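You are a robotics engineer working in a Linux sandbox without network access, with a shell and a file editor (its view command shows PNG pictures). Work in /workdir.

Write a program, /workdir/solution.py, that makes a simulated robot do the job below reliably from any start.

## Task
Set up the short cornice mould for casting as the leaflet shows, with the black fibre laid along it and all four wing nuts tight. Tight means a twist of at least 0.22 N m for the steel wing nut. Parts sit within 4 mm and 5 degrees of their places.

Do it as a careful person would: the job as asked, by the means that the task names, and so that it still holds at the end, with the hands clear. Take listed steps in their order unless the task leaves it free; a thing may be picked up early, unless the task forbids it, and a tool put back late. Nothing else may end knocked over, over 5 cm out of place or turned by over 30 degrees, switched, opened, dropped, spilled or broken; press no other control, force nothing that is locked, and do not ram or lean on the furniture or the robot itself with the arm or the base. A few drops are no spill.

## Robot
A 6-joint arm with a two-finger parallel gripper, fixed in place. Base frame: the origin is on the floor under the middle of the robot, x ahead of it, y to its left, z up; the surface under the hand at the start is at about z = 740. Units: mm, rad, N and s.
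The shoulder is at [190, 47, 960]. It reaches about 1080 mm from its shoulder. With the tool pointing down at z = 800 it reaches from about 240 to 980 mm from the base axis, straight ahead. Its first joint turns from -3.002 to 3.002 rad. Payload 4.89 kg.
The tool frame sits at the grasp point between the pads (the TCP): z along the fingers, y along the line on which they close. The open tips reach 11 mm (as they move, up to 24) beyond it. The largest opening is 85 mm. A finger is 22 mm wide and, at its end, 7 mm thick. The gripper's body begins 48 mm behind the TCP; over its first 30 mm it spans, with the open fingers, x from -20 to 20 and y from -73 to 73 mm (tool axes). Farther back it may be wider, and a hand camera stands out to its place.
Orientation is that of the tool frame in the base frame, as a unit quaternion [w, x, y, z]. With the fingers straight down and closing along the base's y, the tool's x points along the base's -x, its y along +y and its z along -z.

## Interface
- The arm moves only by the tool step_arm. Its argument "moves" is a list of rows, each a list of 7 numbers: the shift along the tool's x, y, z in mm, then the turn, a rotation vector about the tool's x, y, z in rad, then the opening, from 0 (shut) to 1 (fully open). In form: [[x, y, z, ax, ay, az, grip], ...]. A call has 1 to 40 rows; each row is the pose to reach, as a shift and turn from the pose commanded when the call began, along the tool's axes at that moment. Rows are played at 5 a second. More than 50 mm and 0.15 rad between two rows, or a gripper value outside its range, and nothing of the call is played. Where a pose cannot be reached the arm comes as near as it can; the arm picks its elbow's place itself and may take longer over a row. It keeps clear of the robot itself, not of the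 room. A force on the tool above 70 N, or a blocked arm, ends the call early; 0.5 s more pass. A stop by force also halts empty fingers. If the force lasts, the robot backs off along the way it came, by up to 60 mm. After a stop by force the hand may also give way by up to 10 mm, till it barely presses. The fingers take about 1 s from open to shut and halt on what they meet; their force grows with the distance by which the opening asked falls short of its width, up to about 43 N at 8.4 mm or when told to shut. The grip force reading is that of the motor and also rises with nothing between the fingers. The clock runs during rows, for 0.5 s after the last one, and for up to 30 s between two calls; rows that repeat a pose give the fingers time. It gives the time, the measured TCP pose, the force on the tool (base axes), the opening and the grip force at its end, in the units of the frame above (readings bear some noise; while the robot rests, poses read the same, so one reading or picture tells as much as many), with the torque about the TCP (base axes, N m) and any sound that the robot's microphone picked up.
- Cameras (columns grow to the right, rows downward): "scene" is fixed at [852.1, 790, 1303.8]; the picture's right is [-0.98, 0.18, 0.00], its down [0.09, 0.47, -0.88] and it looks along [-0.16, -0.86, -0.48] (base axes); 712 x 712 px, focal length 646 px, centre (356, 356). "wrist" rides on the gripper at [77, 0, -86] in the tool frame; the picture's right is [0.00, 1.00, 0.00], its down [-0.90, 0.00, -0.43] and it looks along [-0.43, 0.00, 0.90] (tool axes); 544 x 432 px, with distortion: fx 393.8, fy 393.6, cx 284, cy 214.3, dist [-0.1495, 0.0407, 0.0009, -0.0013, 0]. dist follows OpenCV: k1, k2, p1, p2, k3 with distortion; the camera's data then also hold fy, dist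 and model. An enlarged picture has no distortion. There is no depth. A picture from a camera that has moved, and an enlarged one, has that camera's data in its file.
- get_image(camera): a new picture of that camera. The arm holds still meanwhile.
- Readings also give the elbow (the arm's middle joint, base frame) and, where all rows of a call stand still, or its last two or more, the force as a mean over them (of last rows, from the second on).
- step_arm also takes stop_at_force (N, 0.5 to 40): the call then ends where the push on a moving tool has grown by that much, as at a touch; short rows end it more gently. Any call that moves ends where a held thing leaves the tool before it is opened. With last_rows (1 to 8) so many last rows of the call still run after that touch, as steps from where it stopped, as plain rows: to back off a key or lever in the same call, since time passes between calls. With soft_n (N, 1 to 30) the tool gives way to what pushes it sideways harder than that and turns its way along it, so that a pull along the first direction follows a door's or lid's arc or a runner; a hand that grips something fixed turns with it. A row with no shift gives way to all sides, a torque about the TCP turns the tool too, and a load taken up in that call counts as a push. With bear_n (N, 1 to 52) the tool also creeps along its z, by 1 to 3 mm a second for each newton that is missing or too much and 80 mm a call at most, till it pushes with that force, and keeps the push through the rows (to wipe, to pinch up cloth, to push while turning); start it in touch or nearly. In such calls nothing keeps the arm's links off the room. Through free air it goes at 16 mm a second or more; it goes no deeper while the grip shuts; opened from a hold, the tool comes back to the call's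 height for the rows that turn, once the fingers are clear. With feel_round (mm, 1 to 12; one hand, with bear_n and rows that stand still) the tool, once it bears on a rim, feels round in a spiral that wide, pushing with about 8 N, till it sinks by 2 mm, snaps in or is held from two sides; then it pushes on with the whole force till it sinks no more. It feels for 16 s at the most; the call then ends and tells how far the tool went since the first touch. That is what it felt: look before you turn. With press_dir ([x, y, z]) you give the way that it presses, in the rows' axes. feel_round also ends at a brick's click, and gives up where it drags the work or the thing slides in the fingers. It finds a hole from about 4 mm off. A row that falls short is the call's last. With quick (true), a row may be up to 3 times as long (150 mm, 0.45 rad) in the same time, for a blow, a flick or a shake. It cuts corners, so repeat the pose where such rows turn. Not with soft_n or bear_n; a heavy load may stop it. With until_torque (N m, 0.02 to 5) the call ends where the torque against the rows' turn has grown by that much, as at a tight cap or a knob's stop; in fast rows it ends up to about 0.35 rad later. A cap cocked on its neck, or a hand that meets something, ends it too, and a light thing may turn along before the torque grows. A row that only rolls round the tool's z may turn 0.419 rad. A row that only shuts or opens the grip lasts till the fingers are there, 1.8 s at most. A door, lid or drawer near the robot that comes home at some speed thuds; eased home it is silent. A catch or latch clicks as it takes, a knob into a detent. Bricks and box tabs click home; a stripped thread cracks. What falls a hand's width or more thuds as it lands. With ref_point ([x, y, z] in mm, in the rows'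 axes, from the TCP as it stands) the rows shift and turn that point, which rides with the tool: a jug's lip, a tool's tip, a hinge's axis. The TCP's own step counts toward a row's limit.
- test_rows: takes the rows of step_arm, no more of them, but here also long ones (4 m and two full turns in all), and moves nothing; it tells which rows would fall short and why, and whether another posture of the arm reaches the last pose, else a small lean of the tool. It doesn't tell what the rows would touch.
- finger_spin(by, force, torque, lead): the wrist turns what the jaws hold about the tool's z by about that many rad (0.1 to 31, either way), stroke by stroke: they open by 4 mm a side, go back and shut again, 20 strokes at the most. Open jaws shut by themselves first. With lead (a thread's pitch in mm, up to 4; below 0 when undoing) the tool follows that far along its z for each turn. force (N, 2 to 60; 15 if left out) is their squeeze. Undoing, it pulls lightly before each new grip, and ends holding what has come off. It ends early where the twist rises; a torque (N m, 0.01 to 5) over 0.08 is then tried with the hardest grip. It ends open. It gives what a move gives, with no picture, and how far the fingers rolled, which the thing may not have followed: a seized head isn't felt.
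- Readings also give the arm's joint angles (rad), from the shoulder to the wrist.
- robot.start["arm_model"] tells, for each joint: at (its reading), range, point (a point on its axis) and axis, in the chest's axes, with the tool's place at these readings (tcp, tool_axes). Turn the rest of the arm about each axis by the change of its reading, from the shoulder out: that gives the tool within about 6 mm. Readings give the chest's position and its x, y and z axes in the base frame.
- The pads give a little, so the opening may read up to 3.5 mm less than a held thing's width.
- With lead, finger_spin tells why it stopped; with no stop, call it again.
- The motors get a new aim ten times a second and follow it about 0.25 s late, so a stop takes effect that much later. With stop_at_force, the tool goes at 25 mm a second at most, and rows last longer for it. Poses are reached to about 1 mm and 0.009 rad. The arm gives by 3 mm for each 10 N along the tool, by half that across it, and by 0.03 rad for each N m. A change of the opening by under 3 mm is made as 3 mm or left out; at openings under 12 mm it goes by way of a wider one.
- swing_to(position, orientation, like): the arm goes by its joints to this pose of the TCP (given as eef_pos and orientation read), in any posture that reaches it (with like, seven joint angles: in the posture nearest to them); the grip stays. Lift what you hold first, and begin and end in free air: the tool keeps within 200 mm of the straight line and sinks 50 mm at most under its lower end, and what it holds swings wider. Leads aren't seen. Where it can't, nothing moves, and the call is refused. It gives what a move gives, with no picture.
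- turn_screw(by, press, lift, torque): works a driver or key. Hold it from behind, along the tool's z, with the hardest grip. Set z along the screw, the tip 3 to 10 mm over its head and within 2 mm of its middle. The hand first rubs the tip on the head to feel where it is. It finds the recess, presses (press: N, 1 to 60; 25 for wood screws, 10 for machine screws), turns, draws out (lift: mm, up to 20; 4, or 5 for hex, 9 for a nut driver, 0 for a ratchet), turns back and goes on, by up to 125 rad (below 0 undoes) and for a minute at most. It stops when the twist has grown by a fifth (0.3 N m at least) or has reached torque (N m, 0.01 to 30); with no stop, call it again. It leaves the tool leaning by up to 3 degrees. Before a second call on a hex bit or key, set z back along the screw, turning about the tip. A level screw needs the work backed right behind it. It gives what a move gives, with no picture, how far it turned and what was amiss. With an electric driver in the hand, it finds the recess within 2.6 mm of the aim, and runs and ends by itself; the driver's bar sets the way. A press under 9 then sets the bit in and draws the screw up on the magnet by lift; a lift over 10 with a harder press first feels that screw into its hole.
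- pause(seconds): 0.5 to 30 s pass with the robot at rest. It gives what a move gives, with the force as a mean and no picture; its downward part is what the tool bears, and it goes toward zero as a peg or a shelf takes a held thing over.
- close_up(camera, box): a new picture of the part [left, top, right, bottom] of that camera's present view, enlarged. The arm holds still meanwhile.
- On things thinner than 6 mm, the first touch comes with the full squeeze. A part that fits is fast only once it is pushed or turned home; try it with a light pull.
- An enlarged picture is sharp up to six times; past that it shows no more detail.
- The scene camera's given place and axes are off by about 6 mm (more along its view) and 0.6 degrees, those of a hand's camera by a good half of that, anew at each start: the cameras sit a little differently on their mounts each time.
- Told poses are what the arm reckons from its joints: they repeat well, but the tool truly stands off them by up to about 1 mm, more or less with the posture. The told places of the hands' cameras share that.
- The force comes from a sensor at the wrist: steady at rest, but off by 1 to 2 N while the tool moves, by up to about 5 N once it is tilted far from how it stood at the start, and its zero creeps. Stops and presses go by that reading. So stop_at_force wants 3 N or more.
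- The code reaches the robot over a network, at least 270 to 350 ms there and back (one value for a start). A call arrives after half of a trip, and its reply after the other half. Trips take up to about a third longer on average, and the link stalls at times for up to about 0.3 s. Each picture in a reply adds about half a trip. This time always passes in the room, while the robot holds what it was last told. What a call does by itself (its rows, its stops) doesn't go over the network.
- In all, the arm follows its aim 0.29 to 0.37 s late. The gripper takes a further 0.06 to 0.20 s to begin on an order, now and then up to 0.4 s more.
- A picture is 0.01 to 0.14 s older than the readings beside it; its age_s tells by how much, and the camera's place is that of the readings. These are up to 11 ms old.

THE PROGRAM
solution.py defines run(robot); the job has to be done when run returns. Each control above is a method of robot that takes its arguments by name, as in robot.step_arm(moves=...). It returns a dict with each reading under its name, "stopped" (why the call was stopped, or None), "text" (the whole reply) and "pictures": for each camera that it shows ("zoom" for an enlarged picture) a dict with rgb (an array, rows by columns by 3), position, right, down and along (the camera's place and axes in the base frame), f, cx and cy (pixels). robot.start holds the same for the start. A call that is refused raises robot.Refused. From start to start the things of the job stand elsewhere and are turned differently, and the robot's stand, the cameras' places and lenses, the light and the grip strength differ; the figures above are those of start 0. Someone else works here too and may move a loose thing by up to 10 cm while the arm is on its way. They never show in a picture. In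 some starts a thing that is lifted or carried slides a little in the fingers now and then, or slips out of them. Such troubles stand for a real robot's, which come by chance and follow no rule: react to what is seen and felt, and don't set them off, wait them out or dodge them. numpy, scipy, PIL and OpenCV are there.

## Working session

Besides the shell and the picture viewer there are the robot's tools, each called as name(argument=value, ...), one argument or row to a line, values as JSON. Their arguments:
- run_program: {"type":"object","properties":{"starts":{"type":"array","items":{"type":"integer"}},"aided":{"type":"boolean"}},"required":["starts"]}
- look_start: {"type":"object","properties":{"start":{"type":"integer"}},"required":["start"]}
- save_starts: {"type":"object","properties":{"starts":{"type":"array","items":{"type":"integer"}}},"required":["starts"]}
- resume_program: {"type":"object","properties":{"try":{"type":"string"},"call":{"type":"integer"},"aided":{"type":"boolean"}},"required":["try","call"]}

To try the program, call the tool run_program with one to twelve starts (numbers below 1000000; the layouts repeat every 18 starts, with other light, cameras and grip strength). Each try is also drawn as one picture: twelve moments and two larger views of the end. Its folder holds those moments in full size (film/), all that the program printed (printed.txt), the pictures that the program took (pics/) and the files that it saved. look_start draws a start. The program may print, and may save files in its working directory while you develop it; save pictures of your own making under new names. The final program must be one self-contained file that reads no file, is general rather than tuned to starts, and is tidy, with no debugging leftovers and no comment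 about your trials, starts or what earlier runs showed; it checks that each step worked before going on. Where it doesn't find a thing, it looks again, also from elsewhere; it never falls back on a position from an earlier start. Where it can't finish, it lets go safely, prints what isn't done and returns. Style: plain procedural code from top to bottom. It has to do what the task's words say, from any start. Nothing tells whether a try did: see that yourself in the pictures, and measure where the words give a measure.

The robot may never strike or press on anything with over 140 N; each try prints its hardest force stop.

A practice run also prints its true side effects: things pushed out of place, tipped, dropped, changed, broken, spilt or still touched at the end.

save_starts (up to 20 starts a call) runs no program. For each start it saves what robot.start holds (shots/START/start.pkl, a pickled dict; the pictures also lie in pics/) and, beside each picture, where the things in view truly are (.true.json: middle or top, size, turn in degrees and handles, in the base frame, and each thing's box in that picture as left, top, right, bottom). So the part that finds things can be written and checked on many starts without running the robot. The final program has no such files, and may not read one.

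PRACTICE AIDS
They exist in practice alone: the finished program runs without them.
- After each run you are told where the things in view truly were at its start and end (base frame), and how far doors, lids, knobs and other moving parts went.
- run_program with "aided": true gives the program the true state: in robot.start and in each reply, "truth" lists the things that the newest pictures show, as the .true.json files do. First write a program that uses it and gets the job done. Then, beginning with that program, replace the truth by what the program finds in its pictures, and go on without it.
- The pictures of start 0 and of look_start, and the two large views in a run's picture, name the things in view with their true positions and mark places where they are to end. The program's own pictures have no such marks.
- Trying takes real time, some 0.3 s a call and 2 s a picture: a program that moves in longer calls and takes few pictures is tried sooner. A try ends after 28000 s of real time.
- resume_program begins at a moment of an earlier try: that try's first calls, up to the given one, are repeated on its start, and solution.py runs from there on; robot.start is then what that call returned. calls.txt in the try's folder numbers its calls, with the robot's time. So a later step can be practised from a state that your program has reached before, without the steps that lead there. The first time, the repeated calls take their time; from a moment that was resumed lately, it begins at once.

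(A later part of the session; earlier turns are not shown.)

```bash
cd /workdir && ls && cat cfg.json && cat mk.sh && wc -l src/*.py
```

```text
__pycache__
ba.py
ba0.pkl
cfg.json
d0.pkl
data
dev.py
ed.py
keep_029.py
lg.sh
lib.py
m1.pkl
m1.py
m2.py
mk.sh
pics
rect.py
runs
sheet.py
shots
solution.py
src
src_029
src_031
start0
t1.py
t10.py
t11.py
t12.py
t13.py
t14.py
t15.py
t16.py
t17.py
t18.py
t19.py
t2.py
t20.py
t21.py
t22.py
t23.py
t24.py
t25.py
t26.py
t27.py
t28.py
t29.py
t3.py
t30.py
t31.py
t4.py
t5.py
t6.py
t7.py
t8.py
t9.py
v
v1.py
v2.py
x1.py
x10.py
x11.py
x2.py
x20.py
x21.py
x3.py
x4.py
x5.py
x6.py
x7.py
x8.py
x9.py
x_common.py
x_dev.py
{"until":"far side rule"}
#!/bin/bash
# mk.sh upto extra.py : build solution.py from src parts (letters <= upto) plus a dev script
cd /workdir; : > solution.py
for f in src/*.py; do b=$(basename $f); [[ "${b:0:1}" > "$1" ]] || cat $f >> solution.py; done
shift; for f in "$@"; do cat $f >> solution.py; done
python3 -m py_compile solution.py
    70 src/a_geometry.py
   117 src/b_shapes.py
   161 src/c_fit.py
   194 src/d_arm.py
   412 src/e_find.py
   178 src/f_move.py
   308 src/g_plan.py
   267 src/h_look.py
   310 src/i_handle.py
   155 src/j_nut.py
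    85 src/k_run.py
  2257 total
```

```bash
cd /workdir && cat src/a_geometry.py src/b_shapes.py src/d_arm.py src/f_move.py
```

```text
import functools
import math
from types import SimpleNamespace

import cv2
import numpy as np
from scipy.spatial.transform import Rotation

EX, EY, EZ = np.eye(3)


# ---------------------------------------------------------------- frames

def unit(v):
    return v / np.linalg.norm(v, axis=-1, keepdims=True)


def turn(vector):
    return Rotation.from_rotvec(vector).as_matrix()


def turn_of(matrix):
    return Rotation.from_matrix(matrix[:3, :3]).as_rotvec()


def frame(origin=(0, 0, 0), axes=np.eye(3)):
    pose = np.eye(4)
    pose[:3, :3] = axes
    pose[:3, 3] = origin
    return pose


def shift(x, y, z):
    return frame((x, y, z))


def spin(axis, angle):
    return frame(axes=turn(axis * angle))


def inverse(pose):
    return frame(-pose[:3, :3].T @ pose[:3, 3], pose[:3, :3].T)


def carry(pose, points):
    return np.asarray(points, float) @ pose[:3, :3].T + pose[:3, 3]


def moved(pose, offset):
    """The pose shifted along the base axes."""
    return frame(offset) @ pose


def heading(vector):
    return np.arctan2(vector[1], vector[0])


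def wrap(angle, period=2 * np.pi):
    return (angle + period / 2) % period - period / 2


def apart(a, b):
    """Distance and angle between two poses."""
    return np.linalg.norm(a[:3, 3] - b[:3, 3]), np.linalg.norm(turn_of(inverse(a) @ b))


def blend(a, b, share):
    return frame(a[:3, 3] + share * (b[:3, 3] - a[:3, 3]),
                 a[:3, :3] @ turn(share * turn_of(inverse(a) @ b)))


# ---------------------------------------------------------------- shapes
# A shape lists straight edges (ends and the normals of the two faces), rings
# (centre, axis, radius, hollow), cones (two centres, two radii), the points that
# span a rounded body, and the boxes (low and high corner) that fill it.

def prism(outline, axis, low, high):
    """Outward edges of an anticlockwise outline drawn out along an axis."""
    u, v, w = np.roll(np.eye(3), -axis - 1, axis=0)
    bends = [a * u + b * v for a, b in outline]
    edges = []
    for before, here, after in zip(np.roll(bends, 1, 0), bends, np.roll(bends, -1, 0)):
        side, last = unit(np.cross(after - here, w)), unit(np.cross(here - before, w))
        edges.append((here + low * w, after + low * w, side, -w))
        edges.append((here + high * w, after + high * w, side, w))
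        if np.cross(last, side) @ w > 0:
            edges.append((here + low * w, here + high * w, last, side))
    return edges


def rectangle(a, b):
    return [(-a, -b), (a, -b), (a, b), (-a, b)]


def mirrored(half):
    """An outline from its right half, given from bottom to top."""
    return list(half) + [(-a, b) for a, b in reversed(half)]


def box(x, y, z):
    """Corners of a box; a single number stands for a span from minus to plus."""
    return np.array([(-s, s) if np.isscalar(s) else sorted(s) for s in (x, y, z)], float).T


def corners(boxes):
    picks = np.indices((2, 2, 2)).reshape(3, -1).T
    return boxes[:, picks, [0, 1, 2]]


def shape(edges=(), rings=(), cones=(), boxes=(), body=()):
    return {"edges": np.array(edges, float).reshape(-1, 4, 3), "rings": list(rings), "cones": list(cones),
            "body": np.array(body, float), "boxes": np.array(boxes, float).reshape(-1, 2, 3)}


def point(x, y, z):
    return np.array([x, y, z], float)


SIDES = (-1, 1)
STUD_X, STUD_Y, STUD_TOP = 108.3, 75.0, 48.0
PEG_X, GROOVE_X, NOTCH_Y, PIN_Y = 50.0, 157.1, 41.1, 20.0
PLATE, RULE_TOP, NOTCH_Z, BRIDGE_TOP = 18.0, 42.0, 36.0, 30.0
STUDS = [point(a * STUD_X, b * STUD_Y, STUD_TOP) for a in SIDES for b in SIDES]
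WING = [(7.3, 1.2), (12.1, 1.9), (19.1, 9.0), (20.6, 15.1), (18.0, 19.1), (12.9, 18.7), (6.2, 9.3)]
WING_TIPS = np.array([(side * 20.6, 0, 15.1) for side in SIDES])
# A wad's oval cross-sections: x, slant, y, half width, z, half height.
OVALS = [(-36.7, -1.1, -0.5, 7.5, 5.1, 2.8), (-32.4, -0.9, -1.8, 15.0, 5.4, 7.6), (-21.7, 3.5, -0.1, 20.1, 3.4, 20.1),
         (-7.5, 4.7, 0.1, 22.2, 4.3, 17.7), (6.2, 3.3, -0.6, 19.2, 3.3, 19.4), (26.6, 4.1, -1.9, 7.3, 10.4, 8.3),
         (36.5, 0.9, -0.2, 3.9, 5.5, 2.1)]
TEARDROP = [(x + side * slant, y + side * width) for side in SIDES for x, slant, y, width, _, _ in OVALS[::-side]]
SLOPE = point(0, np.cos(np.pi / 3), np.sin(np.pi / 3))
SHEET = [point(a * 210, 0, 6) + b * SLOPE for a, b in ((-1, 0), (1, 0), (1, 300), (-1, 300))]

SHAPES = {
    "bed": shape(
        prism(rectangle(200, 100), 2, -PLATE, 0),
        [(s, EZ, 3.2, False) for s in STUDS]
        + [(point(a * 190.8, b * 50, 0.1), EZ, 4.0, False) for a in SIDES for b in SIDES],
        [(s * (1, 1, 0), s - EZ, 3.9, 3.9) for s in STUDS],
        [box(200, 100, (-PLATE, 0))] + [box(150, y, (0, z)) for y, z in ((59, 17), (48, 22), (36, 27), (22, 31.5))]
        + [box(4, 4, (-STUD_TOP, 0)) + s for s in STUDS]),
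    "rule": shape(
        prism(mirrored([(180, -15), (180, 15), (164, 15), (164, 8), (150.3, 8), (150.3, 15)]),
              2, 0, RULE_TOP),
        [(point(a * STUD_X, 0, z), n * EZ, 4.6, True) for a in SIDES for z, n in ((RULE_TOP, 1), (0, -1))]
        + [(point(a * PEG_X, 0, 54), EZ, 2.1, False) for a in SIDES],
        [(point(a * PEG_X, 0, RULE_TOP), point(a * PEG_X, 0, 53), 3, 3) for a in SIDES],
        [box(150.3, 15, (0, RULE_TOP)), box(180, (-15, 8), (0, RULE_TOP))]
        + [box((a * 164, a * 180), 15, (0, RULE_TOP)) for a in SIDES]
        + [box(3, 3, (RULE_TOP, 54)) + a * PEG_X * EX for a in SIDES]),
    "grooves": shape(
        [(point(a * x, y, RULE_TOP), point(a * u, v, RULE_TOP), EZ, EZ) for a in SIDES
         for x, y, u, v in ((150.3, 14, 150.3, 9), (151.3, 8, 163, 8), (164, 9, 164, 14))]),
    "stop": shape(
        prism([(b, a) for a, b in reversed(mirrored(
            [(65, 0), (65, 48), (49.3, 48), (49.3, NOTCH_Z), (32.9, NOTCH_Z), (32.9, 48)]))], 1, -6, 6),
        boxes=[box(65, 6, (0, NOTCH_Z)), box(33, 6, (0, 48))]
        + [box((a * 49, a * 65), 6, (0, 48)) for a in SIDES]),
    "lath": shape(prism(rectangle(174, 7), 2, 0, 20), boxes=[box(174, 7, (0, 20))]),
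    "bridge": shape(
        prism([(b, a) for a, b in reversed(mirrored(
            [(60, 16), (60, 0), (87, 0), (87, BRIDGE_TOP)]))], 1, -9, 9),
        [(point(a * x, 0, z), n * EZ, r, True) for a in SIDES for x, r, low in ((STUD_Y, 3.8, 0), (PIN_Y, 3.2, 16))
         for z, n in ((BRIDGE_TOP, 1), (low, -1))],
        boxes=[box(87, 9, (16, BRIDGE_TOP))] + [box((a * 60, a * 87), 9, (0, 16)) for a in SIDES]),
    "pin": shape(
        rings=[(47 * EZ, EZ, 6.5, False), (32 * EZ, -EZ, 6.9, False), (0 * EZ, -EZ, 2.8, False)],
        cones=[(0 * EZ, 32 * EZ, 3, 3), (32 * EZ, 46 * EZ, 7, 7)],
        boxes=[box(3, 3, (0, 32)), box(7, 7, (32, 47))]),
    "nut": shape(
        [e for a in SIDES for e in prism([(z, a * x) for x, z in WING[::-a]], 1, -1.5, 1.5)],
        [(0 * EZ, -EZ, 7.5, False), (0 * EZ, -EZ, 4.2, True), (9.4 * EZ, EZ, 6.2, False), (9.4 * EZ, EZ, 4.2, True)],
        [(0 * EZ, 9.4 * EZ, 7.5, 6.2)],
        [box(6.5, 6.5, (0, 9.4))] + [box((a * 6, a * 20.6), 1.5, (2, 19)) for a in SIDES]),
    "wad": shape(
        body=[(x + slant * np.cos(a), y + width * np.cos(a), np.clip(z + height * np.sin(a), 0.5, 19.5))
              for x, slant, y, width, z, height in OVALS for a in np.arange(12) * np.pi / 6],
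        boxes=[box((-36, 22), 12, (0, 15)), box((-26, 6), 19, (0, 12)), box((-24, 10), 13, (0, 19)),
               box((22, 37), 6, (0, 12))]),
    "rack": shape(prism(rectangle(85, 21), 2, 0, 40), boxes=[box(85, 21, (0, 40))]),
    "berth": shape(boxes=[box(330, (135, 450), (-PLATE, 120)), box(330, (200, 450), (-PLATE, 270))]),
    "leaflet": shape(
        [(a, b, -SLOPE * EY, EZ) for a, b in zip(SHEET, np.roll(SHEET, -1, 0))],
        boxes=[box(211, (0, 220), (0, 6))]
        + [box(211, (y, y + 16), (y * 1.73, y * 1.73 + 26)) for y in range(0, 150, 10)] + [box(20, (100, 220), (0, 200))]),
}


# ---------------------------------------------------------------- the arm

TABLE = 740.0
JOINTS = [0, 1, 3, 4, 5, 6]
JOINT_ROOM = np.array([0.1, 0.1, 0.25, 0.1, 0.3, 0.08])
DOWN = frame(axes=np.diag([-1.0, 1.0, -1.0]))


def connect(robot):
    """The program's record of the robot and of what it has seen."""
    start, model = robot.start, robot.start["arm_model"]
    chest = frame(start["chest position"], np.array(start["chest axes"]).T)
    home = chest @ frame(model["tcp"], Rotation.from_matrix(np.array(model["tool_axes"]).T).as_matrix())
    cell = SimpleNamespace(
        robot=robot, home=home, aim=home, opening=start["grip_width"],
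        zero=np.array(model["at"])[JOINTS], limits=np.array(model["range"])[JOINTS],
        pivots=carry(chest, np.array(model["point"])[JOINTS]),
        axes=unit(np.array(model["axis"])[JOINTS] @ chest[:3, :3].T),
        lens=start["pictures"]["wrist"], correction=np.eye(4), table=TABLE, held=None, grasp=None, things=[],
        before=[], shaken=False)
    cell.mount = inverse(home) @ camera_frame(cell.lens)
    upright, pivots, _ = forward(cell, np.zeros(6))
    cell.links = (*np.diff(pivots[1:4, 2]), pivots[4, 1] - pivots[0, 1], pivots[5, 0] - pivots[4, 0],
                  upright[1, 3] - pivots[4, 1])
    note(cell, start)
    return cell


def note(cell, reply):
    w, x, y, z = reply["orientation"]
    cell.tool = frame(reply["eef_pos"], Rotation.from_quat([x, y, z, w]).as_matrix())
    cell.joints = np.array(reply["joint angles"])[JOINTS]
    cell.width = reply["grip_width"]
    cell.squeeze = reply["gripper_force"]  #dbg
    cell.force = np.array(reply.get("mean force", reply["force"]), float)
    cell.moment = np.array(reply["moment"], float)
    cell.stopped = reply["stopped"]
    cell.text = reply["text"]
    return reply


def forward(cell, joints):
    """The tool's pose, and the joints' points and axes, at these joint angles."""
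    pose, pivots, axes = np.eye(4), [], []
    for pivot, axis, change in zip(cell.pivots, cell.axes, joints - cell.zero):
        pivots.append(pose[:3, :3] @ pivot + pose[:3, 3])
        axes.append(pose[:3, :3] @ axis)
        rotation = cv2.Rodrigues(axis * change)[0]
        pose = pose @ frame(pivot - rotation @ pivot, rotation)
    return pose @ cell.home, np.array(pivots), np.array(axes)


def solve(cell, goal, spare=1.0):
    """Joint angles for a tool pose with the elbow up; None if it is out of reach."""
    upper, lower, aside, elbow, hand = cell.links
    x, z = goal[:3, 0], goal[:3, 2]
    wrist = goal[:3, 3] - hand * z - cell.pivots[0]
    radius = math.hypot(wrist[0], wrist[1])
    if radius < 200 + 80 * spare:
        return None
    first = math.atan2(wrist[1], wrist[0]) - math.asin(aside / radius)
    outward, sideways = np.array([[math.cos(first), math.sin(first), 0], [-math.sin(first), math.cos(first), 0]])
    pitch = math.atan2(-z @ outward, -z[2])
    out, up = wrist @ outward - elbow * math.cos(pitch), wrist[2] + elbow * math.sin(pitch)
    bend = (out ** 2 + up ** 2 - upper ** 2 - lower ** 2) / (2 * upper * lower)
    if abs(bend) >= 1:
        return None
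    third = math.acos(bend)
    second = math.atan2(out, up) - math.atan2(lower * math.sin(third), upper + lower * bend)
    back = math.sin(pitch) * EZ - math.cos(pitch) * outward
    joints = np.array([first, second, third, second + third - pitch, math.acos(np.clip(z @ sideways, -1, 1)),
                       math.atan2(-goal[:3, 1] @ back, x @ back)])
    room = np.minimum(joints - cell.limits[:, 0], cell.limits[:, 1] - joints) - spare * JOINT_ROOM
    return joints if room.min() > 0 or not spare else None


def play(cell, poses, opening=None, **options):
    """Play tool poses as rows; returns whether all of them were run."""
    if opening is not None:
        cell.opening = float(np.clip(opening, 0, 85))
    for first in range(0, len(poses), 40):
        part = poses[first:first + 40]
        steps = [inverse(cell.aim) @ pose for pose in part]
        rows = [np.r_[step[:3, 3], turn_of(step), cell.opening / 85].tolist() for step in steps]
        note(cell, cell.robot.step_arm(moves=rows, **options))
        if cell.stopped or "bear_n" in options:
            cell.aim = halted([cell.aim] + part, cell.tool) if "row's line" in cell.text else cell.tool
            return not cell.stopped
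        cell.aim = part[-1]
    return True


def halted(poses, tool):
    """The pose on a path that is nearest to where the tool has stopped."""
    def coordinates(pose):
        return np.r_[pose[:3, 3] - tool[:3, 3], 100 * turn_of(pose @ inverse(tool))]

    nearest = []
    for a, b in zip(poses, poses[1:]):
        here, way = coordinates(a), coordinates(b) - coordinates(a)
        share = np.clip(-here @ way / (way @ way + 1e-9), 0, 1)
        nearest.append((np.linalg.norm(here + share * way), blend(a, b, share)))
    return min(nearest, key=lambda pair: pair[0])[1]


def line(start, goal, step=40.0, angle=0.12):
    distance, turned = apart(start, goal)
    count = int(max(1, np.ceil(distance / step), np.ceil(turned / angle)))
    return [blend(start, goal, k / count) for k in range(1, count + 1)]


def go(cell, goal, opening=None, step=40.0, **options):
    return play(cell, line(cell.aim, goal, step) + [goal], opening, **options)


def jaws(cell, opening):
    play(cell, [cell.aim] * 3, opening)


def trim(cell, goal, spot=(0, 0, 0)):
    """In free air, bring a point that rides with the tool as near to its goal as the arm's steps allow."""
    for _ in range(3):
        twist = np.round(turn_of(goal @ inverse(cell.tool)) / ANGLE_STEP * 0.85) * ANGLE_STEP
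        reached = frame(cell.tool[:3, 3], turn(twist) @ cell.tool[:3, :3])
        offset = np.round((carry(goal, spot) - carry(reached, spot)) * 0.9)
        if not offset.any() and not twist.any():
            break
        play(cell, [frame(cell.aim[:3, 3] + offset, turn(twist) @ cell.aim[:3, :3])] * 3)


ANGLE_STEP = np.radians(0.5)


def tip(opening):
    """How far the finger tips reach beyond the TCP."""
    return np.sqrt(57.5 ** 2 - (opening / 2 - 5.5) ** 2) - 33


def hand_boxes(opening):
    half, end = opening / 2, tip(opening)
    boxes = [box(20, 43, (-48, -100)), box(38, 38, (-100, -190)), box((-56, -30), 18, (-82, -125)),
             box((60, 98), 16, (-83, -117)), box((30, 70), 8, (-100, -130))]
    for side in SIDES:
        boxes += [box(11, (side * half, side * (half + 7.5)), (end, end - 38)),
                  box(8, (side * half, side * (half + 14)), (end - 6, end - 38)),
                  box(15, (side * half, side * (half + 31)), (end - 38, end - 58)),
                  box(20, (side * 10, side * max(half + 31, 64)), (end - 58, -92))]
    return np.array(boxes)


# ---------------------------------------------------------------- pictures

def camera_frame(picture):
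    axes = np.array([picture["right"], picture["down"], picture["along"]]).T
    return frame(picture["position"], Rotation.from_matrix(axes).as_matrix())


def as_view(picture, eye):
    rgb = np.ascontiguousarray(picture["rgb"])
    return {"rgb": rgb, "soft": cv2.GaussianBlur(rgb.astype(np.float32), (0, 0), 0.8), "eye": eye,
            "f": picture["f"], "centre": np.array([picture["cx"], picture["cy"]]) - 0.5, "blockers": []}


def raw_pixels(cell, tool, points):
    """Where points lie in the hand camera's plain picture."""
    local = carry(inverse(tool @ cell.mount @ cell.correction), points)
    flat = local[:, :2] / np.maximum(local[:, 2:], 1)
    square = np.minimum(np.sum(flat ** 2, 1, keepdims=True), 1.5)
    k1, k2 = cell.lens["dist"][:2]
    return flat * (1 + k1 * square + k2 * square ** 2) * cell.lens["f"] + (cell.lens["cx"], cell.lens["cy"])


def look(cell, points=None, margin=8.0):
    """An undistorted picture of the hand camera, enlarged to these points if any are given."""
    size = np.array(cell.lens["rgb"].shape[1::-1], float)
    low, high = np.zeros(2), size
    if points is not None:
        points = np.atleast_2d(points)
        pixels = np.clip(raw_pixels(cell, cell.tool, points), 0, size)
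        distance = np.linalg.norm(points.mean(0) - (cell.tool @ cell.mount)[:3, 3])
        span = np.ptp(pixels, axis=0) + 2 * margin * cell.lens["f"] / distance
        span = size * np.clip((span / size).max(), 1 / 6, 1)
        low = np.clip((pixels.min(0) + pixels.max(0) - span) / 2, 0, size - span)
        high = low + span
    reply = cell.robot.close_up(camera="wrist", box=[int(round(v)) for v in (*low, *high)])
    picture = reply["pictures"]["zoom"]
    told = camera_frame(picture)
    cell.tool = told @ inverse(cell.mount)
    view = as_view(picture, told @ cell.correction)
    view["tool"] = cell.tool
    view["blockers"] = [(cell.tool, hand_boxes(cell.width)[5:], 1.5)]
    return view

# ---------------------------------------------------------------- keeping clear of things
# A solid is a 5 x 3 array: a box's centre, its half sizes and its three axes.

def solids(pose, boxes):
    axes = np.broadcast_to(pose[:3, :3].T, (len(boxes), 3, 3))
    return np.concatenate([carry(pose, boxes.mean(1))[:, None], np.diff(boxes, axis=1) / 2, axes], 1)


def bulk(thing):
    return solids(thing.pose, SHAPES[thing.kind]["boxes"])


def extents(bodies):
    return np.einsum("nk,nkj->nj", bodies[:, 1], abs(bodies[:, 2:]))


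def gap(ones, others, most=30.0):
    """The least room between two sets of solids; below zero where they overlap."""
    if not len(ones) or not len(others):
        return most
    rough = abs(ones[:, None, 0] - others[None, :, 0]) - extents(ones)[:, None] - extents(others)[None]
    first, second = np.nonzero(rough.max(2) < most)
    if not len(first):
        return most
    a, b = ones[first], others[second]
    crossed = np.cross(a[:, 2:, None], b[:, None, 2:]).reshape(-1, 9, 3)
    axes = np.concatenate([a[:, 2:], b[:, 2:], crossed / (np.linalg.norm(crossed, axis=2, keepdims=True) + 1e-9)], 1)
    room = abs(axes @ (a[:, 0] - b[:, 0])[..., None])
    for body in (a, b):
        room = room - abs(axes @ body[:, 2:].transpose(0, 2, 1)) @ body[:, 1, :, None]
    room = np.where(abs(axes).sum(2) > 0.5, room[..., 0], -1e3)
    return min(most, room.max(1).min())


def surroundings(cell, *but, floor=0):
    """The solids of all known things, but for those named and the one in the hand."""
    bodies = [solids(pose, boxes) for pose, boxes, _ in blockers(cell, cell.held, *but)]
    return np.concatenate(bodies + [slab(cell.table + floor)])


def slab(top):
    return solids(shift(0, 0, top), box(2000, 2000, (-200, 0))[None])


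def wrist_solids(cell, tool, joints):
    """The arm's last links, with a berth round them."""
    _, forearm, aside, elbow, hand = cell.links
    link = frame(tool[:3, 3] - hand * tool[:3, 2], turn(EZ * joints[0]) @ turn(EY * (joints[1] + joints[2] - joints[3])))
    return np.concatenate([solids(tool, box(46, 46, (-150, -305))[None]),
                           solids(link, np.array([box((-165, 0), 50, 50), box((-160, -45), (-185, 60), 55)])),
                           solids(link @ shift(-elbow, -aside, 0) @ spin(EY, joints[3]), box(45, 50, (-forearm, 0))[None])])


def clearance(cell, tool, opening, others, joints=None):
    bodies = solids(tool, hand_boxes(opening))
    if joints is not None:
        bodies = np.concatenate([bodies, wrist_solids(cell, tool, joints)])
    return gap(bodies, others)


def joint_path(cell, start, goal):
    """Tool poses, a row apart, along a straight line in the joints. A loaded hand goes at half speed."""
    count, step = 1, 22 if cell.held else 45
    while True:
        angles = np.linspace(start, goal, count + 1)
        poses = [forward(cell, joints)[0] for joints in angles]
        stride = max(max(d / step, a / 0.138) for d, a in map(apart, poses, poses[1:]))
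        if stride <= 1:
            return list(zip(poses[1:], angles[1:]))
        count = max(count + 1, int(count * stride))


def carried(cell, tool, opening, joints=None):
    """The solids of the hand, of its load and, where joint angles are given, of the wrist."""
    bodies = [solids(tool, hand_boxes(opening))]
    if cell.held:
        bodies.append(solids(tool @ inverse(cell.grasp), SHAPES[cell.held.kind]["boxes"]))
    if joints is not None:
        bodies.append(wrist_solids(cell, tool, joints))
    return np.concatenate(bodies)


def lowest(bodies):
    return (bodies[:, 0, 2] - extents(bodies)[:, 2]).min()


def way_out(cell, tool, joints, back, height):
    """Joint angles by which the tool leaves a pose: back along its fingers, then straight up to a height."""
    stops, backed = [joints], tool @ shift(0, 0, -back)
    lift = max(0, height - backed[2, 3])
    count = int(lift / 110) + 1
    for k in range(not back, count + 1):
        angles = solve(cell, moved(backed, EZ * lift * k / count), 0)
        if angles is None:
            angles = stops[-1] - np.array([0, 0.35, -0.3, -0.05, 0, 0]) * lift / count / 200
        stops.append(np.r_[angles[:5], joints[5] + wrap(angles[5] - joints[5])])
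    return stops


def route(cell, goal, opening):
    """A path to a tool pose that clears all that is known, and whatever else may stand on the table; or None."""
    others = surroundings(cell)
    first, last = solve(cell, cell.aim, 0), solve(cell, goal, 0)
    first = cell.joints.copy() if first is None else first
    first[5] = cell.joints[5] + wrap(first[5] - cell.joints[5])

    def room(tool, joints):
        bodies = carried(cell, tool, max(opening, cell.width), joints)
        return np.array([gap(bodies, others), lowest(bodies) - cell.table - CRUISE + 30])

    needed = np.minimum(22, np.minimum(room(cell.aim, first), room(goal, last)) - 1)
    low, best = min(cell.aim[2, 3], goal[2, 3]), (-np.inf, None)
    for back in (0, 120):
        for rise, draw_in in ((0, 0), (40, 0), (90, 0), (150, 0), (150, 1), (240, 0), (300, 1), (420, 0), (420, 1)):
            out, home = way_out(cell, cell.aim, first, back, low + rise), way_out(cell, goal, last, back, low + rise)
            stops = out + [(out[-1] + home[-1]) / 2 + (0, -0.35, 0.4, 0.05, 0, 0)] * draw_in + home[::-1]
            path = [step for a, b in zip(stops, stops[1:]) if abs(a - b).max() > 0.01 for step in joint_path(cell, a, b)]
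            least = np.min([needed] + [room(*step) for step in path[:-1]], axis=0)
            if least[0] >= min(needed[0], 10) and (least - needed).min() > best[0]:
                best = (least - needed).min(), [pose for pose, _ in path[:-1]] + [goal]
            if best[0] >= 0:
                return best[1]
    print('    route short by', best[0], needed)  #dbg
    return best[1]


def reckon(cell):
    """After stops the commanded pose is known only roughly. In free air the tool shows where it is."""
    distance, angle = apart(cell.aim, cell.tool)
    if distance > 2.5 or angle > 0.015: print('    drift', round(distance, 1), round(1000 * angle))  #dbg
    cell.aim = blend(cell.aim, cell.tool, 1 - 1 / max(distance, angle / 0.007, 1.33))


def travel(cell, goal, opening=None):
    """Go to a pose through free air; returns whether the tool got there."""
    reckon(cell)
    path = solve(cell, goal, 0) is not None and route(cell, goal, cell.opening if opening is None else opening)
    if not path:
        return False
    arrived = play(cell, path + [goal] * 2, opening)
    reckon(cell)
    return arrived


CRUISE = 75.0
SIGHT = np.array([-0.3, 0.0, 0.954])


def vantage(cell, target, distance, roll=None, lean=None):
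    """A free tool pose from which the hand camera sees a point, steeply unless a lean is asked."""
    target, eye = np.asarray(target, float), cell.mount[:3, 3]
    outward = unit((target - cell.pivots[0]) * (1, 1, 0))
    others, options = surroundings(cell), []
    for tilt in (0, 0.25, 0.5, 0.75):
        for nod in (0, 0.3) if lean is None else (lean,):
            for yaw in np.arange(24) * np.pi / 12:
                axes = turn(np.cross(outward, EZ) * tilt) @ turn(EZ * yaw) @ DOWN[:3, :3] @ turn(EY * nod)
                for far in distance * np.array([1, 1.3, 1.7]):
                    tool = frame(target - axes @ (eye + far * SIGHT), axes)
                    joints = solve(cell, tool)
                    if joints is not None:
                        slant = tilt if lean is not None else np.arccos(-axes[2] @ unit(SIGHT))
                        effort = 0.12 * abs(joints - cell.joints).sum() if roll is None else abs(joints[5] - roll)
                        options.append((2 * slant + effort + 1.5 * far / distance, tool, joints))
    for _, tool, joints in sorted(options, key=lambda option: option[0]):
        if clearance(cell, tool, cell.width, others, joints) >= 30 and not screened(cell, tool, target):
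            return tool
    return None


def screened(cell, tool, target):
    """Whether the leaflet stands between the hand camera and a point."""
    eye = (tool @ cell.mount)[:3, 3]
    for thing in cell.things:
        back = inverse(thing.pose)
        if thing.kind == "leaflet" and hidden(carry(back, eye), carry(back, [target]), SHAPES["leaflet"]["boxes"])[0]:
            return True
    return False
```

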